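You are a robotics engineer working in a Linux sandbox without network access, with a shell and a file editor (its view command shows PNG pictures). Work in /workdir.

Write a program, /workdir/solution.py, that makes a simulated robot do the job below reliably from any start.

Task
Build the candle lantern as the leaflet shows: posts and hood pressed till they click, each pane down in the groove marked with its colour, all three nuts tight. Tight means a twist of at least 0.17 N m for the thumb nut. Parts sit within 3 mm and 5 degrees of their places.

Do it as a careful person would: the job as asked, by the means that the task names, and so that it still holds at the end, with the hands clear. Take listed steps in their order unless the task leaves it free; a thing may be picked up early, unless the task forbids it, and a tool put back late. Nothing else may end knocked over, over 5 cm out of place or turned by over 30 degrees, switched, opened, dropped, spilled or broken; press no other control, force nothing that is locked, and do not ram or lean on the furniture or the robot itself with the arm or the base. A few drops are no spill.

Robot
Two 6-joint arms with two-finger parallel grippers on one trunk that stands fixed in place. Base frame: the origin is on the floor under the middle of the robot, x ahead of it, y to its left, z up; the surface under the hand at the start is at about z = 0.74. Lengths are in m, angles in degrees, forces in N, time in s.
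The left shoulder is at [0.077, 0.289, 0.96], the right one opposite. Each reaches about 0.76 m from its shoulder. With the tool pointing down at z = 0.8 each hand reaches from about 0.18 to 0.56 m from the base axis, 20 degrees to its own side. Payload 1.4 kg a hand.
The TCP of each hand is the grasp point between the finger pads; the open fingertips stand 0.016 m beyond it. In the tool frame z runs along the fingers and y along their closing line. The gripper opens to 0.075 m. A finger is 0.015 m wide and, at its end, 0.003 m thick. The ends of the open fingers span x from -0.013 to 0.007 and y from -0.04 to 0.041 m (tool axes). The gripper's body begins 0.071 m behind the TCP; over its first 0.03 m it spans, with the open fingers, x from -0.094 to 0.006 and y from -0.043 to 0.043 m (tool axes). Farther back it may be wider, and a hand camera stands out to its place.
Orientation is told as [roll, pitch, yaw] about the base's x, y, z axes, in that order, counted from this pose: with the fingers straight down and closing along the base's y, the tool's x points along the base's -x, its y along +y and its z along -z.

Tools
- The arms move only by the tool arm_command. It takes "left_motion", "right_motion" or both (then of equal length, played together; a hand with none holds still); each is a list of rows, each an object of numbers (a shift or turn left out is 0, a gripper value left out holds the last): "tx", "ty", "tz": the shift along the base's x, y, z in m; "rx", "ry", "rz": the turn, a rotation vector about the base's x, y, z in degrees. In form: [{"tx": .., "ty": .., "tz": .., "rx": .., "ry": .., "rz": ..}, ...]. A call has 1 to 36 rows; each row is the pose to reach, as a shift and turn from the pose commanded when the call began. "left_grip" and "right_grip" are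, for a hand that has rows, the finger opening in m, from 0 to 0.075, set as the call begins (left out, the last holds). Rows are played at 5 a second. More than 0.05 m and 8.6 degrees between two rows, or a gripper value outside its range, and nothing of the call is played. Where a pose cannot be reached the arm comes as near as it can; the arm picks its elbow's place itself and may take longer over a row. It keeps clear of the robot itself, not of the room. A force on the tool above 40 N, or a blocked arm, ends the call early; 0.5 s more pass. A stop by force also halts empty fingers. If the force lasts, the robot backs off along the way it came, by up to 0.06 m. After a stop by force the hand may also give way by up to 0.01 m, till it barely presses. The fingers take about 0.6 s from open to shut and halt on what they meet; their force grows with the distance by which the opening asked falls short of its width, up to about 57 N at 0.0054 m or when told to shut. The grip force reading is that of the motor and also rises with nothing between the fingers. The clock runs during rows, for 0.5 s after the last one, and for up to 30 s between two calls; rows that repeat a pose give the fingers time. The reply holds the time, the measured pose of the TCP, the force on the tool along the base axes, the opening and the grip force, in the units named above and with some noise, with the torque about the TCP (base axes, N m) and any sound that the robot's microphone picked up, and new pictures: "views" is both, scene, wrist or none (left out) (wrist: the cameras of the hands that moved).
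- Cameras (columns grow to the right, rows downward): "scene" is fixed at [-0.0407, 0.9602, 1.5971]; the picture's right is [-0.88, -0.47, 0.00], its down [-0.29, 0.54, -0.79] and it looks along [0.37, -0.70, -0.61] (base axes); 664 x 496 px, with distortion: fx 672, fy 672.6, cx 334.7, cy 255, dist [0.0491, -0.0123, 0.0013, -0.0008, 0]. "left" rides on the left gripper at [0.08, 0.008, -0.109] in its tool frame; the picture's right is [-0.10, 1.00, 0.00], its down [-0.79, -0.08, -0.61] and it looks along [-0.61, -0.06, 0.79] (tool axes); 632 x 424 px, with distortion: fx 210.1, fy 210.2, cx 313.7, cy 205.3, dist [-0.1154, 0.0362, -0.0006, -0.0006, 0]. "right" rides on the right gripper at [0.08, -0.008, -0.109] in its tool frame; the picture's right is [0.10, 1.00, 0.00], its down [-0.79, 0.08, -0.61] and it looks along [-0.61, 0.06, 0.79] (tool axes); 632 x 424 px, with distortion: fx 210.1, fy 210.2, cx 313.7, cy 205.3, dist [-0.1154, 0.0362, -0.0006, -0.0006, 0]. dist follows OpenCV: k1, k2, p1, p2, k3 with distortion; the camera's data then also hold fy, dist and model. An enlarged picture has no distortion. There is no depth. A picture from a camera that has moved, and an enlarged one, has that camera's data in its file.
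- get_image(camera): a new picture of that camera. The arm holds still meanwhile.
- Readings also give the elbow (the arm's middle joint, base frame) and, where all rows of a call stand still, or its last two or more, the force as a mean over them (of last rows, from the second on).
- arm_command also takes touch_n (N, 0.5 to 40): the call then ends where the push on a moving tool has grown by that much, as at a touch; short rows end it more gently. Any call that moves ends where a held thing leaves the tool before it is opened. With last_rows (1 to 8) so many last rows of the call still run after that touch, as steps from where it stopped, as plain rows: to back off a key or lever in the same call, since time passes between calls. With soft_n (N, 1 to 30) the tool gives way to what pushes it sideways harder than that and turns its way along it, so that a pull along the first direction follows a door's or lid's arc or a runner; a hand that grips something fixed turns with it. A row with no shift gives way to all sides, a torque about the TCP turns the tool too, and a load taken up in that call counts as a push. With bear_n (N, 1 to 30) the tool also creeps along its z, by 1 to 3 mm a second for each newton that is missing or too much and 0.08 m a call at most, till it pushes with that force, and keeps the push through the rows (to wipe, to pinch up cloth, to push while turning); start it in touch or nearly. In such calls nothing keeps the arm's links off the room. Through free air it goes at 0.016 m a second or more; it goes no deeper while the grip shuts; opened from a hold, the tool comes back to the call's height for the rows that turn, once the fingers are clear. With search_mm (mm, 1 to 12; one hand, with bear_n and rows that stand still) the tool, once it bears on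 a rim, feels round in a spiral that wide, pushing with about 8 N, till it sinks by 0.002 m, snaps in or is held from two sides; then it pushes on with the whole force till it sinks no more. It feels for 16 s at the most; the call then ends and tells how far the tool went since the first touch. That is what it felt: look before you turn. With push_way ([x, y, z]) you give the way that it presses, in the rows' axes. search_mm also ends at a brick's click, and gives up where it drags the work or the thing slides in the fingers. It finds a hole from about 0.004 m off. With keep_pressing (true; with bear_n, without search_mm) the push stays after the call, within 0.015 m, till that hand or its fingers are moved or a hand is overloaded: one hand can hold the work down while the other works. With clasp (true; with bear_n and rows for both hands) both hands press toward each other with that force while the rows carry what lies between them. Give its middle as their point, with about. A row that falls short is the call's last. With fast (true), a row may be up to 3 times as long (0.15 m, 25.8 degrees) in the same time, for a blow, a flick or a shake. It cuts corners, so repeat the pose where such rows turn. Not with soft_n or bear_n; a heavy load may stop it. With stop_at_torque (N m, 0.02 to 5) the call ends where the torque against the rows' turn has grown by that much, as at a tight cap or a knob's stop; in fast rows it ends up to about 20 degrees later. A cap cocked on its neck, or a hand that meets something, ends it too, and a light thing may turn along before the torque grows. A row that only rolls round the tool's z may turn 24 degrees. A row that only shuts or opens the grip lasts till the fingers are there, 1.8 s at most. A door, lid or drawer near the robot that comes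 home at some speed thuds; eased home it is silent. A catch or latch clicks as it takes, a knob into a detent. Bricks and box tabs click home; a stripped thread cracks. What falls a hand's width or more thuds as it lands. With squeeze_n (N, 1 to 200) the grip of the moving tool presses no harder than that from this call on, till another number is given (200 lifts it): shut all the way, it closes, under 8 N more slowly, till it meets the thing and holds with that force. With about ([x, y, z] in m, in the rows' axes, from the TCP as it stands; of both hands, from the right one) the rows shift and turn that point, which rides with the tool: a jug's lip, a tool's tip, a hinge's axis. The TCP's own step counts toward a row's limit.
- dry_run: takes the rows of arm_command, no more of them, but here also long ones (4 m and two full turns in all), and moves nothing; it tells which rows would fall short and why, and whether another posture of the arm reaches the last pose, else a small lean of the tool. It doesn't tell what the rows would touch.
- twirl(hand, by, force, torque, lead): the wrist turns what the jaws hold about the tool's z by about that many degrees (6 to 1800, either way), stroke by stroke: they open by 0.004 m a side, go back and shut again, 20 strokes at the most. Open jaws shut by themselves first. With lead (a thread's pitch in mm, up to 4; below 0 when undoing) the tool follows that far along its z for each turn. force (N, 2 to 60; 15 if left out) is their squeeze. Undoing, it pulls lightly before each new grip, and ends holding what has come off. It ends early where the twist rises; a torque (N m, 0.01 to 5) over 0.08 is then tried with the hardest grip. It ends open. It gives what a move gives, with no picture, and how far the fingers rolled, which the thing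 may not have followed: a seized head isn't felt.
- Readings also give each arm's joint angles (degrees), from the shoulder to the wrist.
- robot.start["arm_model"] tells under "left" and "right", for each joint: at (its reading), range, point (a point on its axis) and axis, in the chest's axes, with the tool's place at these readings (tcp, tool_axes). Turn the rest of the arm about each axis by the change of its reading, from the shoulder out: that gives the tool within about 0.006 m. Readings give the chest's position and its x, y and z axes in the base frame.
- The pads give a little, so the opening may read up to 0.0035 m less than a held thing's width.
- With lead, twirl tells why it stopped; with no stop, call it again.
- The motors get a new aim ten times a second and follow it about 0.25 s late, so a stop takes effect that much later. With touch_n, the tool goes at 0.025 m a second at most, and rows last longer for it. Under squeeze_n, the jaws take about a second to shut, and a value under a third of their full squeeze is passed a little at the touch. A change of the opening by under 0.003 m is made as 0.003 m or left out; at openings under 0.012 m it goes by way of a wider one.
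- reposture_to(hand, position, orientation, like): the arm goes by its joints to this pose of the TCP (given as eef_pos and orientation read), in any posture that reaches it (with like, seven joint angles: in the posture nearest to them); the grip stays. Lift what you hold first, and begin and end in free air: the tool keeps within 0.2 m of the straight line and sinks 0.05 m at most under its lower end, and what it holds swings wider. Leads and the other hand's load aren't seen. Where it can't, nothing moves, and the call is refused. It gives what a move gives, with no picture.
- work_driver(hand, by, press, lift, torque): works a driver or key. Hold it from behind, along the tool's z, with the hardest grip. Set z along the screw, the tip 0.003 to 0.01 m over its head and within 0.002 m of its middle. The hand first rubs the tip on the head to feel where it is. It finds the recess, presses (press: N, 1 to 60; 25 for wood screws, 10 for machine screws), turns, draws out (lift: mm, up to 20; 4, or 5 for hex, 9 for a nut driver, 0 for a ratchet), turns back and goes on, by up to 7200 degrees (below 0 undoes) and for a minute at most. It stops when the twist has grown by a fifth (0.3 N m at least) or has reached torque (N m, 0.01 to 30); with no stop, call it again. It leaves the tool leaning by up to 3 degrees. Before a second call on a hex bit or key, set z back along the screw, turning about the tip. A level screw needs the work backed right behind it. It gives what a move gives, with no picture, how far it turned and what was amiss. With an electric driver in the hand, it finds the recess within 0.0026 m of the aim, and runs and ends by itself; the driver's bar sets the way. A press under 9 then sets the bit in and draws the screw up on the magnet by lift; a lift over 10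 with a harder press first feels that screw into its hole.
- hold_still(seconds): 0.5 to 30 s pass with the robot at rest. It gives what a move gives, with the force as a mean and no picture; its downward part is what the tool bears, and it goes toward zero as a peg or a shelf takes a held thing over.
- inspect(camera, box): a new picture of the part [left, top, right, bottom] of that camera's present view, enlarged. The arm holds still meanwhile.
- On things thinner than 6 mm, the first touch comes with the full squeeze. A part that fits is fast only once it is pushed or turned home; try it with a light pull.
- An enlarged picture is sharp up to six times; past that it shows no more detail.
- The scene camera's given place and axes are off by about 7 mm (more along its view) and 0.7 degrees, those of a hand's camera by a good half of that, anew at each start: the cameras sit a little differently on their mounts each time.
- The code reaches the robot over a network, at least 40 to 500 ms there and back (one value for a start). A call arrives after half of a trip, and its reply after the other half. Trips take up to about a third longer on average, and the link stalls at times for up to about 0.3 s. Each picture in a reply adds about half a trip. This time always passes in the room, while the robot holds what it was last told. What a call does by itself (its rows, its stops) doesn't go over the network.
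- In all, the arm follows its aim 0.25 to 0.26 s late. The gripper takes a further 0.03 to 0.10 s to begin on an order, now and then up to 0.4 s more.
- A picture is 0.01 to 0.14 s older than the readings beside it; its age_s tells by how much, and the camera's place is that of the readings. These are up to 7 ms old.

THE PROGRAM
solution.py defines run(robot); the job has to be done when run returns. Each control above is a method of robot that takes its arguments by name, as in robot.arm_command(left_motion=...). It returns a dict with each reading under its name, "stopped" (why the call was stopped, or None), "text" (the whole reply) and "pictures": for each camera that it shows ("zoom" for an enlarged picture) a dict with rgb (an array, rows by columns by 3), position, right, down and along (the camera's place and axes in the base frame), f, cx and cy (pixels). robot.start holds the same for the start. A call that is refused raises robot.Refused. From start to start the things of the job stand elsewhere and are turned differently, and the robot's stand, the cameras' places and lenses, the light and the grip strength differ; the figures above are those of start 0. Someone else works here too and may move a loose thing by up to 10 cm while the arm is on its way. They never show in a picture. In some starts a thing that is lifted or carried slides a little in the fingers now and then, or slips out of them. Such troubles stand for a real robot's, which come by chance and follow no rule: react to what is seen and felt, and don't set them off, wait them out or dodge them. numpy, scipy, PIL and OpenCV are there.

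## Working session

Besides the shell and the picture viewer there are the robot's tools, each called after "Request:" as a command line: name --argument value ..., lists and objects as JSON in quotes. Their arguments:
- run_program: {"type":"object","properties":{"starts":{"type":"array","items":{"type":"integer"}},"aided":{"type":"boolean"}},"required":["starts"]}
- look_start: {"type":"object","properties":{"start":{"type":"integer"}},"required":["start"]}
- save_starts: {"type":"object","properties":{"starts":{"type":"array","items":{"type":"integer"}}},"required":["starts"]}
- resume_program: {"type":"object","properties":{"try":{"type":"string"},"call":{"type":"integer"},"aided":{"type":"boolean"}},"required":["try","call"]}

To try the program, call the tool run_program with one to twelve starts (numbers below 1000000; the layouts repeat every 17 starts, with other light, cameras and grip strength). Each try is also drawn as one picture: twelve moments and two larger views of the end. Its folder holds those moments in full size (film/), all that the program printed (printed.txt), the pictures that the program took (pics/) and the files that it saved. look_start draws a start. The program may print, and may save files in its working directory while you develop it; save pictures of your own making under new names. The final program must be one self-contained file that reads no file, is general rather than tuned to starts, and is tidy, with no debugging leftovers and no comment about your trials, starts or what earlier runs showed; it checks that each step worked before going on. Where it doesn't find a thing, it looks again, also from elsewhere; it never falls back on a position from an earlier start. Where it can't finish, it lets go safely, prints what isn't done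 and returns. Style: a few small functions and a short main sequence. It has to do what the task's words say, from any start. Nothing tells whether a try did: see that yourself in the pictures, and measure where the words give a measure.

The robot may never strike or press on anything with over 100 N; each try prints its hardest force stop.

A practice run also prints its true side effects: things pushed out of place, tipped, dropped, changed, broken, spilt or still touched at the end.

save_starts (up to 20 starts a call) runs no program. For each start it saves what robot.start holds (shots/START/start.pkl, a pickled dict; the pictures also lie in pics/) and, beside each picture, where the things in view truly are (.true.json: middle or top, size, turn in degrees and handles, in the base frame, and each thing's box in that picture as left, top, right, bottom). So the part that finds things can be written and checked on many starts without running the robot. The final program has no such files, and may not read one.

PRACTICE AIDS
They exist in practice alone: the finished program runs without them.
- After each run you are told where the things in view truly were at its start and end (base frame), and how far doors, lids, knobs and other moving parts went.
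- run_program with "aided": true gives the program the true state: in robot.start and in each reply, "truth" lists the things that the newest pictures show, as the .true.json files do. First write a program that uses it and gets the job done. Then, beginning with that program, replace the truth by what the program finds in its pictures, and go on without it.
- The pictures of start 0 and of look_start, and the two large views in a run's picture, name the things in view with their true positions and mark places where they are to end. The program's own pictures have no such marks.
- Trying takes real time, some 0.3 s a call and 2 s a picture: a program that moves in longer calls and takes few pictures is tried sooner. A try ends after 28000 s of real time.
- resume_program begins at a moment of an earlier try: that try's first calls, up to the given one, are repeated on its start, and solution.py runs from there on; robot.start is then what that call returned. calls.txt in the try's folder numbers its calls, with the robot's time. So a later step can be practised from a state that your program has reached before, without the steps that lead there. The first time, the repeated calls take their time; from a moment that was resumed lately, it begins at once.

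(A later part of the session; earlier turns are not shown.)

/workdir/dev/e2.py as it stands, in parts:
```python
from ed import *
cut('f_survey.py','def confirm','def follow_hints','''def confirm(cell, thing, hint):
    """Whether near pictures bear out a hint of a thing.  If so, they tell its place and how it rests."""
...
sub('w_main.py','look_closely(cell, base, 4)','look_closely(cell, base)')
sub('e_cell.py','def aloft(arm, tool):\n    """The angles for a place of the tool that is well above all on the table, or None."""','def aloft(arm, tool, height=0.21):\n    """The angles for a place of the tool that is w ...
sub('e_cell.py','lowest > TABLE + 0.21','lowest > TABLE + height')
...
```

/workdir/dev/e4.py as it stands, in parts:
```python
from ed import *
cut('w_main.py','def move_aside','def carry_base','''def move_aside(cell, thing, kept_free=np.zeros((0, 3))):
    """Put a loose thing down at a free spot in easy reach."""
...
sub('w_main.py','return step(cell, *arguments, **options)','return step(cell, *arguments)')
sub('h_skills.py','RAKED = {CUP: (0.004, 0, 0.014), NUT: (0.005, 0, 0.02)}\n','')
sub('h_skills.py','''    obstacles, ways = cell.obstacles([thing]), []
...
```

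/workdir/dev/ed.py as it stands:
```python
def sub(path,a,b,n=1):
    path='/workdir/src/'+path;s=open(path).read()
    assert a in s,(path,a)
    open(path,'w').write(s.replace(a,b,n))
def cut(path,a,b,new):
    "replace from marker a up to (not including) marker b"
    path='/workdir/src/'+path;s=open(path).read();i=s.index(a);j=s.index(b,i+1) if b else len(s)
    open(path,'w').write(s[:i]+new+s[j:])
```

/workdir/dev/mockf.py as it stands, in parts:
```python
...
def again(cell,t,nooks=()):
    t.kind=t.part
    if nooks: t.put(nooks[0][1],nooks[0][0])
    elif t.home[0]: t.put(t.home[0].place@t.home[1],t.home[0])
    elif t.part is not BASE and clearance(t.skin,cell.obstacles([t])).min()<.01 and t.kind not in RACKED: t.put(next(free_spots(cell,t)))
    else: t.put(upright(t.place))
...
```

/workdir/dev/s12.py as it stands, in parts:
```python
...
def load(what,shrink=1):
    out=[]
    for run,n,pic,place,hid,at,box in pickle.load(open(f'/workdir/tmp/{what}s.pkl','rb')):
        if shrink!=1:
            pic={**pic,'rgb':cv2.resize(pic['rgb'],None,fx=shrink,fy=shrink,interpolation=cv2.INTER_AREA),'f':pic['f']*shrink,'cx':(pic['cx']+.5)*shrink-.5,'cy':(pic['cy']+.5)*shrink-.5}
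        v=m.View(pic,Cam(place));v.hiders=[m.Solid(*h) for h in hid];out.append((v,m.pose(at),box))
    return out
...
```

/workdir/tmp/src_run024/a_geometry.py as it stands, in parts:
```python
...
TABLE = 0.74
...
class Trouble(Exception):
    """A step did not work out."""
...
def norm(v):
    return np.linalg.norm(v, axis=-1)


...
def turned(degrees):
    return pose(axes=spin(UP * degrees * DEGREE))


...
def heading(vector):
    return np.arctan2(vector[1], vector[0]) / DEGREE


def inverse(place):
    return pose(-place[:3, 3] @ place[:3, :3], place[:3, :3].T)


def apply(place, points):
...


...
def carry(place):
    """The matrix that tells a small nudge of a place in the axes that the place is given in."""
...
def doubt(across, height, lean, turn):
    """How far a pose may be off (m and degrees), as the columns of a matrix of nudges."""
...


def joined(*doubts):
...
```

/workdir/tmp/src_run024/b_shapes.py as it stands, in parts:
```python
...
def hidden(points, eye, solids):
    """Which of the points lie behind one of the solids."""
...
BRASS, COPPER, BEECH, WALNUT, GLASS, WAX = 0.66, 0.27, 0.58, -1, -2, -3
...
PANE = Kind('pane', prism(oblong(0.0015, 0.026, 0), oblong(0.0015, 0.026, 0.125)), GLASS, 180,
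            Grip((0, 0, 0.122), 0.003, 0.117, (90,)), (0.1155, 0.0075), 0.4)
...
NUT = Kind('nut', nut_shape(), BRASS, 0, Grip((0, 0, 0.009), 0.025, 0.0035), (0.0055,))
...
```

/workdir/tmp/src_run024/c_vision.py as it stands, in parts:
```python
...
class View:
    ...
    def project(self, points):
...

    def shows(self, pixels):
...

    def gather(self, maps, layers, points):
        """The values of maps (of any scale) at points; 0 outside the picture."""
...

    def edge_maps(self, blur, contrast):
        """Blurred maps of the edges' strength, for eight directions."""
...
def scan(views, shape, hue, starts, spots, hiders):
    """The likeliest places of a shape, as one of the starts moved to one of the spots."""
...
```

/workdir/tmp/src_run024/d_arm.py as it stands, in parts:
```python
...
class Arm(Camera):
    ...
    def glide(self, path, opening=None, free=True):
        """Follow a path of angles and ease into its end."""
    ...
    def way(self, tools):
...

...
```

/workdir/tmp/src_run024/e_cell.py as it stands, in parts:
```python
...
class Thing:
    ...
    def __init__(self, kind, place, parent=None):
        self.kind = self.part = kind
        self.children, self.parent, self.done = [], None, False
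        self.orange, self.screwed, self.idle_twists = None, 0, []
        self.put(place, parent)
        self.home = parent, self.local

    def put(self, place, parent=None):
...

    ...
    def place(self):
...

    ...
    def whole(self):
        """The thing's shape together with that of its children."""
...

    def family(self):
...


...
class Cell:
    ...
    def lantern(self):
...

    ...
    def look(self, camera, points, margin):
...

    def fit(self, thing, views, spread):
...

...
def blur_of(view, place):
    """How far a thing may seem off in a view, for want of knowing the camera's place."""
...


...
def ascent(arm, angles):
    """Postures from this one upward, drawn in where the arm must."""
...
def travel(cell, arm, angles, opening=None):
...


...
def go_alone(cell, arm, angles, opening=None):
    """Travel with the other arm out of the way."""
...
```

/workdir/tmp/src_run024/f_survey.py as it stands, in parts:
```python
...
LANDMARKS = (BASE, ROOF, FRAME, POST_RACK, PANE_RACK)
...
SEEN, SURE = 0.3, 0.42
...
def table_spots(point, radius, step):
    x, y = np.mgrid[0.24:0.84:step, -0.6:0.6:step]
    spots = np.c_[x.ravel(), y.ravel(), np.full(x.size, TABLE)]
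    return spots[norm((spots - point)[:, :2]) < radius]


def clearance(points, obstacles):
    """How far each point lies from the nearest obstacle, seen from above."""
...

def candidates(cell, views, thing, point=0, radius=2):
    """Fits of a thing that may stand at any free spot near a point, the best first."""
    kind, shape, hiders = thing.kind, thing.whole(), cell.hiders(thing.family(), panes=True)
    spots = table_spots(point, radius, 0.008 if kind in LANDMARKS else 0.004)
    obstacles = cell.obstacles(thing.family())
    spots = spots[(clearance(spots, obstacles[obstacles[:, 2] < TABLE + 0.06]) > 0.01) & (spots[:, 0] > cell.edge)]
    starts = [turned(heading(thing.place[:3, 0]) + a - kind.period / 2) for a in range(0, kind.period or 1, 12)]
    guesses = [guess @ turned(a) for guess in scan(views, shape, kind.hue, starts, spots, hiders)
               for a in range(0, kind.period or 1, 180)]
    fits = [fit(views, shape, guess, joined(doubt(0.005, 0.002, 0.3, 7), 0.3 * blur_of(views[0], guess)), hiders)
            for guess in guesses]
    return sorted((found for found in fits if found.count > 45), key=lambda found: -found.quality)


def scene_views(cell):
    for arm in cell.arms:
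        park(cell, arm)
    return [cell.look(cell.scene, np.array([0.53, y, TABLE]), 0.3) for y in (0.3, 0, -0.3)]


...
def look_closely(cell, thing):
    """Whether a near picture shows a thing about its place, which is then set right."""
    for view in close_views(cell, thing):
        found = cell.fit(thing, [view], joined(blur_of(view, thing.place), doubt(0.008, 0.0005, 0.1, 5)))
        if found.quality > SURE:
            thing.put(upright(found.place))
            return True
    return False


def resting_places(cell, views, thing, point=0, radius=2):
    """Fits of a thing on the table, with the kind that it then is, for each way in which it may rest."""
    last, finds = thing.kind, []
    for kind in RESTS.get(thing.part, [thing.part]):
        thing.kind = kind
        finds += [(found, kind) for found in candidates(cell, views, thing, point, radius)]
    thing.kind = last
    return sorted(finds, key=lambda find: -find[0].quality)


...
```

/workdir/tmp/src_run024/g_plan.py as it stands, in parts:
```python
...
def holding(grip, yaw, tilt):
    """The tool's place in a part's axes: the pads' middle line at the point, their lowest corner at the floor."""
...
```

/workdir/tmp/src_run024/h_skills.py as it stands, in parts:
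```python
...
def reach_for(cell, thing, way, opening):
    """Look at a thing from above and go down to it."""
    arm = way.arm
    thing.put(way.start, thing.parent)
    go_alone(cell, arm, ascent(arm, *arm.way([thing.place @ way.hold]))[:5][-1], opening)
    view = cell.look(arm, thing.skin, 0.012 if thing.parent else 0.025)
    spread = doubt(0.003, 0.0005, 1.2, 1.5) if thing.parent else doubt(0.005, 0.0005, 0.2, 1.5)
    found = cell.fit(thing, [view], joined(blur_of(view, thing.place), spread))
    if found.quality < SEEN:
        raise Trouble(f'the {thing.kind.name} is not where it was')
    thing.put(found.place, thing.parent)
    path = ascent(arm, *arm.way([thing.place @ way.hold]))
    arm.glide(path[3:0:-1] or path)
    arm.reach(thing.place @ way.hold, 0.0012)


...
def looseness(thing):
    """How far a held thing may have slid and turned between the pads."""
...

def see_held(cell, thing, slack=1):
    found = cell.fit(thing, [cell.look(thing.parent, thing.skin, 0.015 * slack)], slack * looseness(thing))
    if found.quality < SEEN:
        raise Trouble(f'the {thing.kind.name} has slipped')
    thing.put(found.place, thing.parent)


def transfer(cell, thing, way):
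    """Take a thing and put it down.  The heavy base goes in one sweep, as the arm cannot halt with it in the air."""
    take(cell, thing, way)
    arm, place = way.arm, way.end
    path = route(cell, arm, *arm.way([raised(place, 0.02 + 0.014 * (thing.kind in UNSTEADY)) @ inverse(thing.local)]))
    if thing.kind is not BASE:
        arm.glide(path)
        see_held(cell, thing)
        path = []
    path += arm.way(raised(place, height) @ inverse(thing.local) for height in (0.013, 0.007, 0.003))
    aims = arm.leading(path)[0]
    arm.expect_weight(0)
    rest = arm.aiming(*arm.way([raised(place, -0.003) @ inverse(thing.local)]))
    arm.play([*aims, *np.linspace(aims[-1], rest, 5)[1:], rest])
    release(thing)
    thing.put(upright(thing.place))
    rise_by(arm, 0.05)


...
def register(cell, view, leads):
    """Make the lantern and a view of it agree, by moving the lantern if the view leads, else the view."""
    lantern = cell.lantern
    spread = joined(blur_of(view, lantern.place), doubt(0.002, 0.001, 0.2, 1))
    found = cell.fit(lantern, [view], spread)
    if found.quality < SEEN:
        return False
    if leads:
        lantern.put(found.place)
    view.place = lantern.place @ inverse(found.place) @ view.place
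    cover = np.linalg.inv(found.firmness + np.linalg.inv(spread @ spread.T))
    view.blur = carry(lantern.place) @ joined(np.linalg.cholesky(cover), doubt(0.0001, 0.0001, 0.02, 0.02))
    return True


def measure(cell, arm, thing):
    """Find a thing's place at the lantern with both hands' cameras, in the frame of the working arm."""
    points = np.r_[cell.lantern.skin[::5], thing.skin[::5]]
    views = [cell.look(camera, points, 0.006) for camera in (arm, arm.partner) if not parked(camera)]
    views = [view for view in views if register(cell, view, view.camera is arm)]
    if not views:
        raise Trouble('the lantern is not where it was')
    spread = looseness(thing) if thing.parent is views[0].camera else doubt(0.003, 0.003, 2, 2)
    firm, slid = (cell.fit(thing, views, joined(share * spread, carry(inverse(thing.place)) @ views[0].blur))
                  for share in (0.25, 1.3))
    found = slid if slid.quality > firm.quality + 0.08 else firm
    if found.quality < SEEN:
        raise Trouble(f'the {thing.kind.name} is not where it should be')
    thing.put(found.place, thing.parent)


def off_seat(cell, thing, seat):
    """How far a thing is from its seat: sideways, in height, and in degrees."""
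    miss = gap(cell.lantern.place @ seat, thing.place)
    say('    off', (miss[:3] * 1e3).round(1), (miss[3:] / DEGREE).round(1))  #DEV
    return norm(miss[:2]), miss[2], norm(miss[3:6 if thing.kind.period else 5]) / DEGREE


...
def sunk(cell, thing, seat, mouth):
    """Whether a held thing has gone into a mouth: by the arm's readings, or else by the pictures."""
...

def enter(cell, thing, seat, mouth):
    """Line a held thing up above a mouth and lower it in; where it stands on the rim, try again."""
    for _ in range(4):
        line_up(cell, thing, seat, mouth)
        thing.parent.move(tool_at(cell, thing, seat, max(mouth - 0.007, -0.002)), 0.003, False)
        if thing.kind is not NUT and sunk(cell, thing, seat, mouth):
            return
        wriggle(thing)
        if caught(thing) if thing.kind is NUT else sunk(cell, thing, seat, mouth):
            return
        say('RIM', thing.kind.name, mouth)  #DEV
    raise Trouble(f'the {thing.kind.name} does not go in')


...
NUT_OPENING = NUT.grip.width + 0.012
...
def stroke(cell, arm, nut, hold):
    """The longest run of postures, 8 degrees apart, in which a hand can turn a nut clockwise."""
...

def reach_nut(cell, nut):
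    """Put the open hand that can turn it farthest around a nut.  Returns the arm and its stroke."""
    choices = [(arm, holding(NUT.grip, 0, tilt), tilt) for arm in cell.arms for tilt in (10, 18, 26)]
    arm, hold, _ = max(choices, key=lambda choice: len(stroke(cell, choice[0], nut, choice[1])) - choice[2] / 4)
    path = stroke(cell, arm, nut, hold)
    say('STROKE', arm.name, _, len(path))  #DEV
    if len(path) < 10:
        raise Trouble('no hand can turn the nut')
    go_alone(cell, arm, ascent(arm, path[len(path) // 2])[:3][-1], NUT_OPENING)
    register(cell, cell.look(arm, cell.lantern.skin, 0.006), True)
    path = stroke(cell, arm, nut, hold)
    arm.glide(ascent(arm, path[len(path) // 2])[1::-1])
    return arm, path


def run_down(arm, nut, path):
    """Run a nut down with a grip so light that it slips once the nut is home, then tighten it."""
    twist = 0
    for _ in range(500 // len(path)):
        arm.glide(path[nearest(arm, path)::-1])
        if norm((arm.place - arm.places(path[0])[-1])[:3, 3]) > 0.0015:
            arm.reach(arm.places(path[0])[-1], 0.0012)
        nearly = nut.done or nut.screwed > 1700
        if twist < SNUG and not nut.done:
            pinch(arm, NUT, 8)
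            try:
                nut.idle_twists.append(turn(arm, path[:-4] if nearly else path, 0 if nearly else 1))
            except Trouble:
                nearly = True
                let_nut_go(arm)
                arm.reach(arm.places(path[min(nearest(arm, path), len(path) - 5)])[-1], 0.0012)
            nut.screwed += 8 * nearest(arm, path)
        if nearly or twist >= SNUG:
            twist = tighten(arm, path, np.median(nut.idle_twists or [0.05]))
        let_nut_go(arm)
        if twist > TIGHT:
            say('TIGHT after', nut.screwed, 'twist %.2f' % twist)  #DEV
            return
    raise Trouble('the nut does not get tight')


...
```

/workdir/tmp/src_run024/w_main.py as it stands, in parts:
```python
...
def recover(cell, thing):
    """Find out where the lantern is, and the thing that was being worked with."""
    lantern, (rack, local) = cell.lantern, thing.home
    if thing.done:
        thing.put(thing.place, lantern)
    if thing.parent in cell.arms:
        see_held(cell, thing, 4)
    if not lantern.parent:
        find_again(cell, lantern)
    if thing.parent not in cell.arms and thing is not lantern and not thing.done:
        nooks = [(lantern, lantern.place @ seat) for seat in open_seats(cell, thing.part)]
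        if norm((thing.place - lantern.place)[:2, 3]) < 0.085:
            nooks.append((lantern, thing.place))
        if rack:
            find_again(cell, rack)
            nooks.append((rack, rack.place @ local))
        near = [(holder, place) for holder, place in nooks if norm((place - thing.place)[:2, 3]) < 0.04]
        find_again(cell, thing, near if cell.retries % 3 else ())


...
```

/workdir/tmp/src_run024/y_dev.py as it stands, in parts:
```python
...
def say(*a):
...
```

```bash
cd /workdir; cat dev/loose.py; echo ------; cat dev/c1.py; echo ------; cat dev/c2.py; echo -----; cat dev/c3.py; echo ------; cat src/y_dev.py; cat dev/ed.py
```

```text
"""cell after the survey and the views that find_loose had"""
from world import *
from replay import calls,zoom
import glob,re
def survey_views(d):
    ck=sorted(glob.glob(f'/workdir/runs/{d}/ck*.cell'))[0];n=int(ck[-9:-5]);c=load_cell(ck)
    c.arms[0].partner,c.arms[1].partner=c.arms[::-1]
    L=list(calls(d,max(n-70,0),n));ins=[i for i,x in enumerate(L) if x[1]=='inspect' and x[2]['camera']=='scene'][-3]
    views=[]
    for i,(_,name,k,r) in enumerate(L):
        if 'left_eef_pos' in r:
            for a in c.arms: a.read(r);a.aim=a.aiming(a.angles)
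        if name=='inspect' and i>=ins:
            cam={x.name:x for x in (c.scene,*c.arms)}[k['camera']]
            cam.look=lambda p,m,cam=cam,r=r:View(zoom(r),cam)
            views.append(c.look(cam,0,0));del cam.look
    return c,views
if __name__=='__main__':
    import vis
    c,views=survey_views(sys.argv[1]);t=c.all(CANDLE)[0];hid=c.hiders([t],True)
    ims=[]
    for v in views:
        im=overlay(v,CANDLE.shape,t.place,hid,standing(np.array(eval(sys.argv[2]))) if len(sys.argv)>2 else None);ims.append(cv2.resize(np.ascontiguousarray(im),(632,421)))
    vis.sheet(ims,'a.png',3,1)
------
from loose import *
lib.fit=lib._fit;lib.say=lambda *a:None
def busy(v,shape,place,hid,contrast):
    sk=shape.skin;mid=(sk.min(0)+sk.max(0))/2
    pts=apply(place,mid+(sk-mid)*.6)[::3]
    pts=pts[v.shows(v.project(pts))&~hidden(pts,v.place[:3,3],hid+v.hiders)]
    if len(pts)<10: return np.nan
    m=v.edge_maps(1.5,contrast).max(0)[None]
    return v.gather(m,0,pts).mean()
for d in sys.argv[1:]:
    d=os.path.basename(d)
    try: c,views=survey_views(d)
    except Exception as e: print(d,'skip',repr(e)[:50]);continue
    t=c.all(CANDLE)[0];true=np.array([.396,.428]) if d=='024_start340' else t.place[:2,3].copy();hid=c.hiders([t],True)
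    for k,kind in enumerate(RESTS[CANDLE]):
        t.kind=kind
        fs=candidates(c,views,t)
        if k==0 and all(norm(f.place[:2,3]-true)>.015 for f in fs): print(d,'MISSED');fs+=candidates(c,views,t,np.r_[true,TABLE],.02)
        for f in fs:
            ok=norm(f.place[:2,3]-true)<(.015,.05)[k]
            if f.quality>.3 or ok and not k:
                b=np.array([[busy(v,kind.shape,f.place,hid,ct) for v in views] for ct in (.08,.15)])
                print(d,k,'TRUE' if ok else 'false','%.2f'%f.quality,f.count,f.place[:2,3].round(2),np.nanmean(b,1).round(3),np.nanmin(b,1).round(3),flush=True)
------
from loose import *
lib.fit=lib._fit;lib.say=lambda *a:None
def feats(v,shape,place,hid):
    o=Outline(v,shape,place,hid)
    if len(o.points)<46: return None
    w=o.measure(place,1)[2];n=o.drawn(place)[1];ang=np.arctan2(n[:,1],n[:,0])
    sector=np.exp(6*np.cos(2*ang[:,None]-np.arange(8)*np.pi/4)-6);qs=w@sector/(sector.sum(0)+1e-9)
    sk=shape.skin;mid=(sk.min(0)+sk.max(0))/2
    pts=apply(place,mid+(sk-mid)*.6)[::3]
    pts=pts[v.shows(v.project(pts))&~hidden(pts,v.place[:3,3],hid+v.hiders)]
    b=v.gather(v.edge_maps(1.5,.15).max(0)[None],0,pts).mean() if len(pts)>9 else np.nan
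    col=np.array([v.gather(np.sqrt(v.light).transpose(2,0,1),k,pts) for k in range(3)]).T if len(pts)>9 else np.zeros((1,3))
    med=np.median(np.sqrt(v.light)[::4,::4],(0,1))
    wick=apply(place,np.outer((.062,.065,.068),UP));wick=wick[v.shows(v.project(wick))&~hidden(wick,v.place[:3,3],hid+v.hiders)]
    g=np.sqrt(v.light[...,1]);dark=cv2.erode(g,np.ones((5,5)))/cv2.medianBlur((g*255).astype('u1'),15)*255
    d=v.gather(dark[None],0,wick).min() if len(wick) else np.nan
    return w.mean(),qs.min(),qs.mean(),b,d,*(np.median(col,0)/med)
out=[]
for d in sys.argv[2:]:
    d=os.path.basename(d)
    c,views=survey_views(d)
    t=c.all(CANDLE)[0];true=np.array([.396,.428]) if d=='024_start340' else t.place[:2,3].copy();hid=c.hiders([t],True)
    for v in views[:1]+views[3:]:
      for k,kind in enumerate(RESTS[CANDLE]):
        t.kind=kind
        fs=candidates(c,[v],t)
        if k==0: fs=[f for f in fs if norm(f.place[:2,3]-true)>.015]+candidates(c,[v],t,np.r_[true,TABLE],.012)[:1]
        for f in fs:
            ok=norm(f.place[:2,3]-true)<(.015,.05)[k];x=feats(v,kind.shape,f.place,hid)
            free=clearance(apply(f.place,kind.shape.skin),c.obstacles([t])).min()>.001
            if x and (f.quality>.3 or ok and not k): out.append((d,v.camera.name,k,ok,free,f.count,f.place[:2,3],x))
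pickle.dump(out,open(sys.argv[1],'wb'))
-----
import pickle,numpy as np
np.set_printoptions(precision=2,suppress=True,linewidth=200)
o=sum((pickle.load(open(f'../tmp/c2{x}.pkl','rb')) for x in 'ab'),[])
names='q qmin qmean busy wick r g b'.split()
for lab,sel in (('true hand',lambda r:r[3] and not r[2] and r[1]!='scene'),('true scene',lambda r:r[3] and not r[2] and r[1]=='scene'),('false up >.38',lambda r:not r[3] and not r[2] and r[4] and r[7][0]>.38),('false lying >.42',lambda r:not r[3] and r[2] and r[4] and r[7][0]>.42)):
    X=np.array([r[7] for r in o if sel(r)]);print(lab,len(X))
    for n,x in zip(names,X.T): print('   ',n,np.nanpercentile(x,(0,5,25,50,75,95,100)))
print()
T=[r for r in o if r[3] and not r[2]];F=[r for r in o if not r[3] and not r[2] and r[4]];L=[r for r in o if not r[3] and r[2] and r[4]]
for name,f in (('q',lambda x:x[0]),('q-busy',lambda x:x[0]-x[3]),('q-.6busy',lambda x:x[0]-.6*x[3]),('qmin',lambda x:x[1]),('qmin-busy',lambda x:x[1]-x[3]),('avg-busy',lambda x:(x[0]+x[1])/2-.7*x[3]),('qmean-busy',lambda x:x[2]-x[3])):
    s=lambda R:np.sort(np.nan_to_num([f(r[7]) for r in R]))
    print(name,'true',s(T)[:6],'false',s(F)[::-1][:8],'lying',s(L)[::-1][[0,1,2,4,8,16,32]])
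f=lambda x:x[0]-np.nan_to_num(x[3])
for R in (F,L):
  for r in sorted(R,key=lambda r:-f(r[7]))[:12]: print(r[0],r[1],r[2],r[5],r[6],np.array(r[7]))
for r in sorted(T,key=lambda r:f(r[7]))[:6]: print('T',r[0],r[1],r[2],r[5],r[6],np.array(r[7]))
------
# ---- development harness (not in the final program)
import pickle, time, os, sys, traceback
np.set_printoptions(precision=4, suppress=True, linewidth=200)
cv2.setNumThreads(1)
class Dev: log=None; n=0; pics=0; fits=0; t=0; out='.'; stop=()
def say(*a):
    if Dev.log is None: Dev.log=open(Dev.out+'/log.txt','w',buffering=1)
    print(f'[c{Dev.n} {Dev.t:.0f}s cpu{time.process_time():.0f}]',*a,file=Dev.log)
class Tap:
    def __init__(s,robot):
        s.robot,s.start,s.Refused=robot,robot.start,robot.Refused;s.f=open('tape.pkl','wb');s.dump(('start',{},robot.start))
    def dump(s,x):
        name,k,r=x;r=dict(r);r['pictures']={c:{**p,'rgb':cv2.imencode('.png',p['rgb'],[cv2.IMWRITE_PNG_COMPRESSION,1])[1]} for c,p in r.get('pictures',{}).items()}
        pickle.dump((name,k,r),s.f);s.f.flush()
    def __getattr__(s,name):
        if name.startswith('__'): raise AttributeError(name)
        def call(**k):
            Dev.n+=1;r=getattr(s.robot,name)(**k);s.dump((name,k,r));Dev.t=r.get('time_s',Dev.t)
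            extra=[l for l in r.get('text','').split('\n') if not l.startswith(('left_','right_','chest','time_s')) and l.strip() and 'allow a turn' not in l]
            if name!='inspect' and extra: say('   TEXT',extra)
            return r
        return call
def overlay(view,shape,place,hiders,guess=None):
    im=(np.sqrt(view.light)**.8*255).astype('u1')
    for T,c in ((guess,(80,80,255)),(place,None)):
        if T is None: continue
        o=Outline(view,shape,T,hiders)
        if len(o.points):
            for u,w in zip(o.drawn(T)[0],o.measure(T,1)[2]): cv2.circle(im,tuple(np.round(u*16).astype(int).tolist()),10,c or ((0,255,0) if w>.3 else (255,0,0)),-1,cv2.LINE_AA,4)
    return im if view.camera.name=='scene' else im[::-1,::-1]
_fit=fit
def fit(views,shape,guess,spread,hiders=()):
    f=_fit(views,shape,guess,spread,hiders);Dev.fits+=1;fr=sys._getframe(1)
    thing=fr.f_locals.get('thing');who=fr.f_code.co_name
    while who in('fit','<listcomp>','<genexpr>'): fr=fr.f_back;who=fr.f_code.co_name;thing=thing or fr.f_locals.get('thing')
    d=guess[:3,:3]@gap(guess,f.place).reshape(2,3).T
    say(f'  fit#{Dev.fits} {who} {thing.kind.name if thing else ""} {"+".join(v.camera.name for v in views)} q={f.quality:.2f} at',f.place[:3,3].round(4),'d',(d[:,0]*1e3).round(1),(d[:,1]/DEGREE).round(1))
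    os.makedirs(Dev.out+'/fits',exist_ok=True)
    cv2.imwrite(f'{Dev.out}/fits/{Dev.fits:03d}.jpg',np.hstack([cv2.resize(overlay(v,shape,f.place,hiders),(632,421)) for v in views])[...,::-1],[cv2.IMWRITE_JPEG_QUALITY,88])
    return f
def kind_of(name,n=0):
    k=next(k for k in globals().values() if isinstance(k,Kind) and k.name==name)
    return [x for x in RESTS[k] if x is not k][n-1] if n else k
def rest_index(o):
    return max([[k,*[x for x in r if x is not k]].index(o) for k,r in RESTS.items() if o in r],default=0)
def dump_cell(cell,name):
    keep=[(c,c.robot,c.lens) for c in (cell.scene,*cell.arms)];kinds=[(t,t.kind) for t in cell.things]
    for c,_,l in keep: c.robot=None;c.lens={**l,'rgb':l['rgb'][...,:0]}
    class P(pickle.Pickler):
        def persistent_id(s,o):
            if isinstance(o,Kind): return ('kind',o.name,rest_index(o))
            if isinstance(o,type) and o.__name__ in('Cell','Arm','Camera','Thing','Sighting'): return ('class',o.__name__)
    P(open(f'{Dev.out}/{name}.cell','wb')).dump(cell)
    for c,r,l in keep: c.robot=r;c.lens=l
def load_cell(path,robot=None):
    class U(pickle.Unpickler):
        def persistent_load(s,p): return globals()[p[1]] if p[0]=='class' else kind_of(*p[1:])
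    cell=U(open(path,'rb')).load()
    for c in (cell.scene,*cell.arms): c.robot=robot;c.__dict__.setdefault('clicks',0);cell.retries=0
    for t in cell.things:
        for k,v in dict(part=t.kind,screwed=2200*t.done,idle_twists=[]).items(): t.__dict__.setdefault(k,v)
    return cell
def checkpoint(cell,name):
    dump_cell(cell,f'ck{Dev.n:04d}');say('CHECKPOINT',Dev.n,name)
    if name in Dev.stop: raise SystemExit
def begin(robot):
    "cell from scratch, or from the checkpoint that tmp/resume.txt names"
    if robot.start['time_s']==0: return None
    run,n=open('/workdir/tmp/resume.txt').read().split();Dev.n=int(n)
    cell=load_cell(f'/workdir/runs/{run}/ck{Dev.n:04d}.cell',robot)
    for a in cell.arms: a.read(robot.start)
    return cell
def dump_any(obj,cell,path):
    keep=[(c,c.robot,c.lens) for c in (cell.scene,*cell.arms)]
    for c,_,l in keep: c.robot=None;c.lens={**l,'rgb':l['rgb'][...,:0]}
    class P(pickle.Pickler):
        def persistent_id(s,o):
            if isinstance(o,Kind): return ('kind',o.name,rest_index(o))
            if isinstance(o,type) and o.__name__ in('Cell','Arm','Camera','Thing','Sighting','View','Solid','Shape','Fit'): return ('class',o.__name__)
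    P(open(path,'wb')).dump(obj)
    for c,r,l in keep: c.robot=r;c.lens=l
def load_any(path):
    class U(pickle.Unpickler):
        def persistent_load(s,p): return globals()[p[1]] if p[0]=='class' else kind_of(*p[1:])
    return U(open(path,'rb')).load()
def mishap(cell,thing=None):
    say('MISHAP',thing and (thing.kind.name,getattr(thing.parent,'name',None),thing.place[:3,3].round(3)),repr(sys.exc_info()[1]),[f.name for f in traceback.extract_tb(sys.exc_info()[2])],[(a.name,a.opening) for a in cell.arms])
    dump_cell(cell,f'mh{Dev.n:04d}')
    if thing: cv2.imwrite(f'{Dev.out}/mh{Dev.n:04d}.jpg',(np.sqrt(cell.scene.look(standing(thing.place[:3,3])[:3,3]+.06*UP,.17).light)[...,::-1]*255).astype('u1'))
def sub(path,a,b,n=1):
    path='/workdir/src/'+path;s=open(path).read()
    assert a in s,(path,a)
    open(path,'w').write(s.replace(a,b,n))
def cut(path,a,b,new):
    "replace from marker a up to (not including) marker b"
    path='/workdir/src/'+path;s=open(path).read();i=s.index(a);j=s.index(b,i+1) if b else len(s)
    open(path,'w').write(s[:i]+new+s[j:])
```

```bash
cd /workdir; sed -n 150,292p src/b_shapes.py
```

```text
    plate = cage(polygon(6, 0.0918, 0), polygon(6, 0.0918, 0.016))
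    plate += Shape(solids=solid(polygon(6, 0.0918, 0), polygon(6, 0.0918, 0.014)).solids,
                   skin=solid(polygon(6, 0.0918, 0), polygon(6, 0.0918, 0.016)).skin)
    recess = ring(0.0275, 0.016) + ring(0.0264, 0.0141, True)
    mark = loop(oblong(0.004, 0.015, 0.0161), 0.002)
    hole = ring(0.00615, 0.016) + ring(0.0048, 0.0144, True)
    rod = tube(0.00287, 0.016, 0.148) + ring(0.0024, 0.1487)
    return (plate + recess + slots(0.016) + mark.around(MARK_RADIUS, SIDES)
            + hole.around(CORNER_RADIUS, POST_HOLES) + rod.around(CORNER_RADIUS, RODS))


def frame_shape():
    def bar(height):
        return solid(*[polygon(6, r, z)[:2] for r in (0.0623, 0.092) for z in (0, height)])

    rims = cage(polygon(6, 0.092, 0), polygon(6, 0.092, 0.012))
    rims += loop(polygon(6, 0.0623, 0)) + loop(polygon(6, 0.0623, 0.012))
    bars = Shape(solids=bar(0.0098).solids, skin=bar(0.012).skin).around(0, CORNERS)
    hole = ring(0.0054, 0.012) + ring(0.0038, 0.0104, True)
    return rims + bars + slots(0.012) + hole.around(CORNER_RADIUS, CORNERS)


def roof_shape():
    plate = prism(polygon(6, 0.092, 0.0128), polygon(6, 0.092, 0.0145))
    hip = prism(polygon(6, 0.048, 0.0145), polygon(6, 0.0189, 0.036))
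    chimney = tube(0.0159, 0.036, 0.056) + ring(0.0159, 0.056) + tube(0.0123, 0.056, 0.0647)
    return plate + hip + chimney + ring(0.0109, 0.066) + ring(0.0036, 0.0145).around(CORNER_RADIUS, RODS)


def cup_shape():
    wall = Shape(cones=tube(0.0253, 0, 0.018).cones, solids=tube(0.0253, 0, 0.015).solids,
                 skin=tube(0.0253, 0, 0.018).skin)
    return wall + ring(0.0253, 0) + ring(0.0253, 0.018) + ring(0.0231, 0.018) + ring(0.021, 0.0151, True)


def candle_shape():
    body = tube(0.0198, 0.001, 0.0587) + ring(0.0198, 0.001) + ring(0.0188, 0.06)
    return Shape(contrast=0.035) + body + tube(0.001, 0.06, 0.07)


def post_shape():
    return tube(0.0044, 0.001, 0.009) + drum(0.00644, 0.009, 0.105) + tube(0.0029, 0.105, 0.1135) + ring(0.0018, 0.115)


def nut_shape():
    hub = ring(0.0075, 0) + ring(0.0035, 0) + solid(polygon(16, 0.0075, 0), polygon(16, 0.0075, 0.0045))
    hub.edges[:, 2] = -UP
    return tube(0.012, 0.0045, 0.013) + ring(0.012, 0.0045) + ring(0.0116, 0.014) + ring(0.0037, 0.014) + hub


def hood_shape():
    eye = Shape(skin=tube(0.012, 0.028, 0.053).skin)
    return tube(0.017, 0, 0.0168) + ring(0.017, 0) + ring(0.022, 0.017) + cone(0.022, 0.017, 0.004, 0.028) + eye


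@dataclass(frozen=True)
class Grip:
    """Where to take a part: the point between the pads, the width there, and how low the fingertips go.

    They come at one of the yaws, and reach at least so far past the point.
    """
    point: tuple
    width: float
    floor: float
    yaws: tuple = (0,)
    past: float = 0.004


@dataclass(frozen=True, eq=False)
class Kind:
    """A sort of part.  It looks the same after a turn by its period; a round one has none.

    On the way to its seat it must be lined up at each of the mouths (heights above the seat).
    A part that has fallen over is a sort of its own, with a turn that brings it nearer to upright.
    """
    name: str
    shape: Shape
    hue: float
    period: int
    grip: Grip = None
    mouths: tuple = ()
    weight: float = 0.5
    clicks: bool = False
    righting: np.ndarray = None

    def turns(self):
        return [turned(a) for a in range(0, 360, self.period or 15)]


def resting(kind, degrees):
    """The place of a part that touches the table tipped by so much, with its middle above the origin."""
    points = kind.shape.edges[:, 0]
    place = pose(axes=spin((0, degrees * DEGREE, 0))) @ pose(-UP * points[:, 2].max() / 2)
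    return raised(place, -apply(place, points)[:, 2].min())


def fallen(kind, degrees):
    place, flat = resting(kind, degrees), degrees == 180
    point = apply(place, np.array(kind.grip.point))
    grip = Grip(tuple(point), kind.grip.width, max(point[2] - 0.007, 0.002), (0, 180), 0.009 if flat else 0.004)
    period = 0 if flat else 180 if kind is SLEEVE else 360
    return replace(kind, shape=kind.shape.at(place), period=period, grip=grip,
                   righting=resting(kind, max(degrees - 82, 0)) @ inverse(place))


def corner(angle, radius, z):
    return turned(angle) @ pose((radius, 0, z))


BRASS, COPPER, BEECH, WALNUT, GLASS, WAX = 0.66, 0.27, 0.58, -1, -2, -3
BASE = Kind('base', base_shape(), WALNUT, 120,
            Grip((CORNER_RADIUS, 0, 0.12), 0.006, 0.107, (90, 70, 110, 270, 250, 290)), weight=7)
CUP = Kind('cup', cup_shape(), BRASS, 0, Grip((0, 0, 0.014), 0.0506, 0.0095), (0.005,), 0.8)
CANDLE = Kind('candle', candle_shape(), WAX, 0, Grip((0, 0, 0.05), 0.04, 0.04), (0.015,), 0.7)
SLEEVE = Kind('sleeve', drum(0.00644, 0, 0.096) + ring(0.0055, 0.096), BRASS, 0,
              Grip((0, 0, 0.085), 0.013, 0.074), (0.133,))
POST = Kind('post', post_shape(), BRASS, 0, Grip((0, 0, 0.094), 0.013, 0.083), (0.009,), 0.9, True)
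FRAME = Kind('frame', frame_shape(), WALNUT, 60, Grip((0, 0.0668, 0.008), 0.0257, 0.003, (0, 180)), (0.037, 0.01), 0.9)
PANE = Kind('pane', prism(oblong(0.0015, 0.026, 0), oblong(0.0015, 0.026, 0.125)), GLASS, 180,
            Grip((0, 0, 0.122), 0.003, 0.117, (90,)), (0.1155, 0.0075), 0.4)
ROOF = Kind('roof', roof_shape(), COPPER, 120, Grip((0, 0, 0.049), 0.032, 0.04, range(0, 120, 15)), (0.0122,), 2)
NUT = Kind('nut', nut_shape(), BRASS, 0, Grip((0, 0, 0.009), 0.025, 0.0035), (0.0055,))
HOOD = Kind('hood', hood_shape(), COPPER, 0, Grip((0, 0, 0.0172), 0.0445, 0.008), (0.0103,), 0.5, True)
POST_RACK = Kind('post rack', prism(oblong(0.0245, 0.112, 0), oblong(0.0245, 0.112, 0.0155), 0.005), BEECH, 360)
PANE_RACK = Kind('pane rack', prism(oblong(0.111, 0.0367, 0), oblong(0.111, 0.0367, 0.025), 0.005), BEECH, 180)
TIPS = {CUP: (0, 90, 180), NUT: (0, 90, 180), CANDLE: (0, 90), HOOD: (0, 74, 119), SLEEVE: (90,), POST: (90,), PANE: ()}
RESTS = {kind: [fallen(kind, degrees) if degrees else kind for degrees in tips] for kind, tips in TIPS.items()}
SEATS = {
    CUP: [pose((0, 0, 0.011))],
    CANDLE: [pose((0, 0, 0.014))],
    SLEEVE: [corner(a, CORNER_RADIUS, 0.016) for a in RODS],
    POST: [corner(a, CORNER_RADIUS, 0.007) for a in POST_HOLES],
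    FRAME: [pose((0, 0, 0.112))],
    PANE: [corner(a, GROOVE_RADIUS, 0.0085) for a in SIDES],
    ROOF: [pose((0, 0, 0.124))],
    NUT: [corner(a, CORNER_RADIUS, 0.138 + THREAD) for a in RODS],
    HOOD: [pose((0, 0, 0.1797))]}
RACKED = {
    POST_RACK: [(POST, pose((0, (k + 0.5) * PITCH, 0.007))) for k in range(3)]
               + [(SLEEVE, pose((0, -(k + 0.5) * PITCH, 0.016))) for k in range(3)],
    PANE_RACK: [(PANE, pose(((k - 2.5) * PITCH, 0, 0.006))) for k in range(6)]}
```

```bash
cd /workdir; grep -h -A6 STROKE runs/02[034]_start*/log.txt | grep 'register' | sed 's/.*q=\([0-9.]*\) .*/\1/' | sort | uniq -c | head -12; echo; grep -h 'register' runs/02[034]_start*/log.txt | sed 's/.*q=\([0-9.]*\) .*/\1/' | sort | uniq -c | head -30 | tr '\n' ';'; echo; sed -n '/def glide/,/def move/p' src/d_arm.py; sed -n '/def joined/,/^$/p;/def doubt/,/^$/p' src/a_geometry.py; cd dev; python3 - <<'E'
import pickle,numpy as np
np.set_printoptions(precision=2,suppress=True,linewidth=200)
o=sum((pickle.load(open(f'../tmp/c2{x}.pkl','rb')) for x in 'ab'),[])
T=[r for r in o if r[3] and not r[2]];F=[r for r in o if not r[3] and not r[2] and r[4]];L=[r for r in o if not r[3] and r[2] and r[4]]
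for k in (1,1.5,2):
    s=lambda R:np.sort([r[7][0]-k*np.nan_to_num(r[7][3]) for r in R])
    print(k,'true',len(T),s(T)[:8],'false',s(F)[::-1][:8],'lying',s(L)[::-1][[0,1,2,4,8,16,32]])
E
```

```text
      1 0.13
      1 0.46
      3 0.49
      5 0.50
      4 0.51
      5 0.52
      7 0.53
      8 0.54
     13 0.55
     13 0.56
     13 0.57
      6 0.58

      1 0.13;      1 0.29;      1 0.31;      1 0.35;      2 0.36;      3 0.37;      1 0.38;      3 0.39;      1 0.40;      5 0.41;      8 0.42;      9 0.43;     10 0.44;     22 0.45;     45 0.46;     49 0.47;     66 0.48;     77 0.49;    123 0.50;    157 0.51;    243 0.52;    290 0.53;    399 0.54;    425 0.55;    579 0.56;    571 0.57;    664 0.58;    647 0.59;    712 0.60;    662 0.61;
    def glide(self, path, opening=None, free=True):
        """Follow a path of angles and ease into its end."""
        before = [self.angles, *path][-2]
        aims, lead = self.leading([*path[:-1], *(before + share * (path[-1] - before) for share in (0.6, 0.9, 1))])
        self.play(aims, opening)
        if free:
            self.learn(lead)
        say(f'    glide {self.name} miss',((path[-1]-self.angles)/DEGREE).round(2),'lead',lead.round(1),'mm',(1e3*(self.place-self.places(path[-1])[-1])[:3,3]).round(1),'w %.2f'%self.lags[-1])  #DEV

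    def bear_along(self, path, force):
        """Follow a path of angles while bearing down with a force."""
        aims = [aim + self.bearing(angles, self.places(angles)[-1, :3, 3], -force * UP)
                for aim, angles in zip(self.leading(path)[0], path)]
        self.play(aims + aims[-1:] * 2)

    def way(self, tools):
        path = [self.solve(tool) for tool in tools]
        if any(angles is None for angles in path):
            raise Trouble('out of reach')
        return path

    def move(self, tool, step=0.01, free=True):
def doubt(across, height, lean, turn):
    """How far a pose may be off (m and degrees), as the columns of a matrix of nudges."""
    return np.diag([across, across, height, lean * DEGREE, lean * DEGREE, turn * DEGREE])

def joined(*doubts):
    values, vectors = np.linalg.eigh(sum(d @ d.T for d in doubts))
    return vectors * np.sqrt(np.maximum(values, 1e-14))

1 true 61 [0.26 0.31 0.32 0.5  0.55 0.55 0.55 0.57] false [0.53 0.5  0.46 0.46 0.45 0.44 0.44 0.44] lying [0.92 0.9  0.7  0.68 0.64 0.59 0.57]
1.5 true 61 [0.11 0.16 0.17 0.43 0.49 0.51 0.52 0.53] false [0.5  0.48 0.46 0.44 0.44 0.43 0.43 0.43] lying [0.92 0.89 0.7  0.67 0.62 0.59 0.54]
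2 true 61 [-0.04  0.    0.04  0.37  0.43  0.44  0.47  0.48] false [0.48 0.46 0.45 0.44 0.42 0.42 0.42 0.42] lying [0.91 0.88 0.69 0.66 0.6  0.58 0.53]
```

```bash
cd /workdir/dev; cat > p41.py <<'E'
from ed import *
F='f_survey.py'
sub(F,"0.24:0.84:step","0.24:0.81:step")
cut(F,"def candidates(","def scene_views",'''def clutter(views, points, hiders):
    """How many edges the pictures show about the middle of some points, where a plain thing would have none."""
    points, levels = 0.6 * points[::3] + 0.4 * points.mean(0), []
    for view in views:
        shown = points[view.shows(view.project(points)) & ~hidden(points, view.place[:3, 3], hiders + view.hiders)]
        if len(shown) >= 10:
            levels.append(view.gather(view.edge_maps(1.5, 0.15).max(0)[None], 0, shown).mean())
    return np.mean(levels or [0])


def candidates(cell, views, thing, point=0, radius=2):
    """Fits of a thing that may stand at any free spot near a point, the best first."""
    kind, shape, hiders = thing.kind, thing.whole(), cell.hiders(thing.family(), panes=True)
    spots, fits = table_spots(point, radius, 0.008 if kind in LANDMARKS else 0.004), []
    obstacles = cell.obstacles(thing.family())
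    obstacles = obstacles[obstacles[:, 2] < TABLE + 0.06]
    spots = spots[(clearance(spots, obstacles) > 0.01) & (spots[:, 0] > cell.edge)]
    starts = [turned(heading(thing.place[:3, 0]) + a - kind.period / 2) for a in range(0, kind.period or 1, 12)]
    for spot, angle in itertools.product(scan(views, shape, kind.hue, starts, spots, hiders), (0, 180)):
        if angle < (kind.period or 1):
            guess = spot @ turned(angle)
            spread = joined(doubt(0.005, 0.002, 0.3, 7), 0.3 * blur_of(views[0], guess))
            found = fit(views, shape, guess, spread, hiders)
            skin = apply(found.place, kind.shape.skin)
            found.quality -= clutter(views, skin, hiders) if kind.hue == WAX else 0
            if found.count > 45 and (kind in LANDMARKS or (clearance(skin, obstacles) < 0.003).mean() < 0.3):
                fits.append(found)
    return sorted(fits, key=lambda found: -found.quality)


''')
sub(F,'''        thing.kind = kind
        finds += [(found, kind) for found in candidates(cell, views, thing, point, radius)]
''','''        if kind is thing.part or thing.handled or cell.retries > 2:
            thing.kind = kind
            finds += [(found, kind) for found in candidates(cell, views, thing, point, radius)]
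''')
sub('e_cell.py','''        self.children, self.parent, self.done = [], None, False
''','''        self.children, self.parent, self.handled, self.done = [], None, False, False
''')
sub('y_dev.py',"dict(part=t.kind,","dict(handled=True,part=t.kind,")
H='h_skills.py'
sub(H,'''    thing.put(found.place, thing.parent)
    path = ascent(arm, *arm.way([thing.place @ way.hold]))
''','''    thing.put(found.place, thing.parent)
    thing.handled = True
    path = ascent(arm, *arm.way([thing.place @ way.hold]))
''')
cut(H,"def see_held(","def transfer(",'''def refit(cell, thing, views, least, most):
    """Set a thing's place right.  It is taken to have slid much, or a pane in height, only if that fits far better."""
    held, blur = thing.parent is views[0].camera, carry(inverse(thing.place)) @ views[0].blur
    spread = looseness(thing) if held else doubt(0.003, 0.003, 2, 2)
    steady = np.diag([1, 1, 0.1 if thing.kind is PANE and held else 1, 1, 1, 1]) @ spread
    firm, slid = (cell.fit(thing, views, joined(part, blur)) for part in (least * steady, most * spread))
    found = slid if slid.quality > firm.quality + 0.08 else firm
    if found.quality < SEEN:
        raise Trouble(f'the {thing.kind.name} is not where it should be')
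    thing.put(found.place, thing.parent)


def see_held(cell, thing, slack=1):
    refit(cell, thing, [cell.look(thing.parent, thing.skin, 0.015 * slack)], 0.6, 0.3 + slack)


''')
cut(H,"    spread = looseness(thing) if thing.parent is views[0].camera else","def off_seat",'''    refit(cell, thing, views, 0.25, 1.3)


''')
sub(H,'''    """Line a held thing up above a mouth and lower it in; where it stands on the rim, try again."""''',
'''    """Line a held thing up above a mouth and lower it in, again if it stands on the rim.  Returns whether it went."""''')
sub(H,'''        if thing.kind is not NUT and sunk(cell, thing, seat, mouth):
            return
''','''        if thing.kind is not NUT and sunk(cell, thing, seat, mouth):
            return True
''')
sub(H,'''else sunk(cell, thing, seat, mouth):
            return
''','''else sunk(cell, thing, seat, mouth):
            return True
''')
sub(H,'''    raise Trouble(f'the {thing.kind.name} does not go in')
''','''    return False
''')
sub(H,'''        enter(cell, thing, seat, mouth)
''','''        if not enter(cell, thing, seat, mouth) and mouth == kind.mouths[0]:
            raise Trouble(f'the {kind.name} does not go in')
''')
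cut(H,"def reach_nut(","def run_down",'''def best_stroke(cell, nut, arms):
    """The arm that can turn a nut farthest, its stroke, and the postures above the middle of that."""
    choices = [(stroke(cell, arm, nut, holding(NUT.grip, 0, tilt)), arm, tilt) for arm in arms for tilt in (10, 18, 26)]
    path, arm, _ = max(choices, key=lambda choice: len(choice[0]) - choice[2] / 4)
    say('STROKE', arm.name, _, len(path))  #DEV
    if len(path) < 10:
        raise Trouble('no hand can turn the nut')
    return arm, path, ascent(arm, path[len(path) // 2])[:3]


def reach_nut(cell, nut):
    """Put an open hand around a nut.  Returns the arm and its stroke."""
    arm, _, above = best_stroke(cell, nut, cell.arms)
    go_alone(cell, arm, above[-1], NUT_OPENING)
    if not register(cell, cell.look(arm, cell.lantern.skin, 0.006), True):
        raise Trouble('the lantern is not where it was')
    arm, path, above = best_stroke(cell, nut, [arm])
    if abs(above[-1] - arm.angles).max() > 0.1:
        travel(cell, arm, above[-1])
    arm.glide(above[1::-1])
    return arm, path


''')
sub(H,'''    spread = joined(blur_of(view, lantern.place), doubt(0.002, 0.001, 0.2, 1))
    found = cell.fit(lantern, [view], spread)
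    if found.quality < SEEN:
        return False
''','''    for slack in (1, 2.5):
        spread = slack * joined(blur_of(view, lantern.place), doubt(0.002, 0.001, 0.2, 1))
        found = cell.fit(lantern, [view], spread)
        if found.quality > SEEN:
            break
    else:
        return False
''')
sub('w_main.py','''    if thing.done:
        thing.put(thing.place, lantern)
''','''    at_lantern = thing is not lantern and norm((thing.place - lantern.place)[:2, 3]) < 0.085
    if at_lantern and not thing.parent:
        thing.put(thing.place, lantern)
''')
sub('w_main.py','''        if norm((thing.place - lantern.place)[:2, 3]) < 0.085:
''','''        if at_lantern:
''')
E
python3 p41.py; cd ..; ./build.sh; sed -n '/^def recover/,/^def persist/p' src/w_main.py; grep -h -B3 -A14 'register.*q=0.13' runs/02[034]_start*/log.txt | cut -c1-200
```

```text
def recover(cell, thing):
    """Find out where the lantern is, and the thing that was being worked with."""
    lantern, (rack, local) = cell.lantern, thing.home
    at_lantern = thing is not lantern and norm((thing.place - lantern.place)[:2, 3]) < 0.085
    if at_lantern and not thing.parent:
        thing.put(thing.place, lantern)
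    if thing.parent in cell.arms:
        see_held(cell, thing, 4)
    if not lantern.parent:
        find_again(cell, lantern)
    if thing.parent not in cell.arms and thing is not lantern and not thing.done:
        nooks = [(lantern, lantern.place @ seat) for seat in open_seats(cell, thing.part)]
        if at_lantern:
            nooks.append((lantern, thing.place))
        if rack:
            find_again(cell, rack)
            nooks.append((rack, rack.place @ local))
        near = [(holder, place) for holder, place in nooks if norm((place - thing.place)[:2, 3]) < 0.04]
        find_again(cell, thing, near if cell.retries % 3 else ())


def persist(step, cell, *arguments):
[c1230 2432s cpu247] STROKE left 10 20
[c1230 2432s cpu247] travel left cost 0.21 rows 12 of 9
[c1231 2439s cpu247]     glide left miss [ 0.03 -2.53  5.39  3.75  0.13 -0.02] lead [-1.   1.  -1.  -1.  -1.  -0.8] mm [ 23.2 -18.2   2.7] w 0.00
[c1232 2439s cpu248]   fit#640 register base left q=0.13 at [0.4394 0.0654 0.7426] d [ 7.2 -5.8  2.6] [0.4 0.3 1.8]
[c1233 2441s cpu248]     glide left miss [ 0.11 -0.88  1.37 -0.97 -0.27 -0.03] lead [-1.  -1.   1.  -1.   1.  -0.6] mm [-0.6 -0.1 -1.7] w 0.00
[c1234 2444s cpu248]     glide left miss [-0.08 -0.09  0.25 -0.28  0.07  0.29] lead [ 1.   0.6 -1.   1.   1.   1. ] mm [-1.1 -0.5  0.8] w 0.00
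[c1235 2445s cpu248] pinched nut 0.0234
[c1236 2446s cpu248]     turn 1 [0.12, 0.08, 0.27] [1.3, -1.6, -0.8] 0.0234 [ 0.1 -0.3  1.  -0.5 -0.1 -1.8]
[c1237 2448s cpu248]     turn 1 [0.19, 0.1, 0.33] [4.8, -4.5, 0.5] 0.0234 [-0.1 -0.3  1.  -0.5 -0.  -2. ]
[c1238 2449s cpu248]     turn 1 [0.12, 0.04, 0.31] [4.5, -3.6, 0.9] 0.0234 [ 0.1  0.   0.4 -0.1 -0.2 -2.3]
[c1240 2451s cpu248] TIGHT after 2272 twist 0.27
[c1241 2452s cpu248]     glide left miss [ 0.03 -0.72  1.07  0.18 -0.   -0.05] lead [ 0.1 -1.   1.   1.  -0.4 -0.4] mm [ 2.3 -3.4 -1.6] w 0.00
[c1242 2452s cpu248]   fit#641 register base left q=0.62 at [0.4314 0.0689 0.7406] d [-0.8 -2.3  0.6] [ 0.1 -0.1  0. ]
[c1242 2452s cpu248]   fit#642 measure nut left q=0.74 at [ 0.4525 -0.0023  0.8791] d [0.5 0.1 0.5] [0.  0.1 0. ]
[c1242 2452s cpu248]   fit#643 measure nut left q=0.75 at [ 0.4522 -0.0023  0.8796] d [0.1 0.  1. ] [ 0.4  0.2 -0. ]
[c1242 2452s cpu248]     off [0.1 0.5 0.5] [-0.  0.  0.]
[c1242 2452s cpu248] AGAIN
[c1242 2452s cpu249] STROKE left 10 29
```

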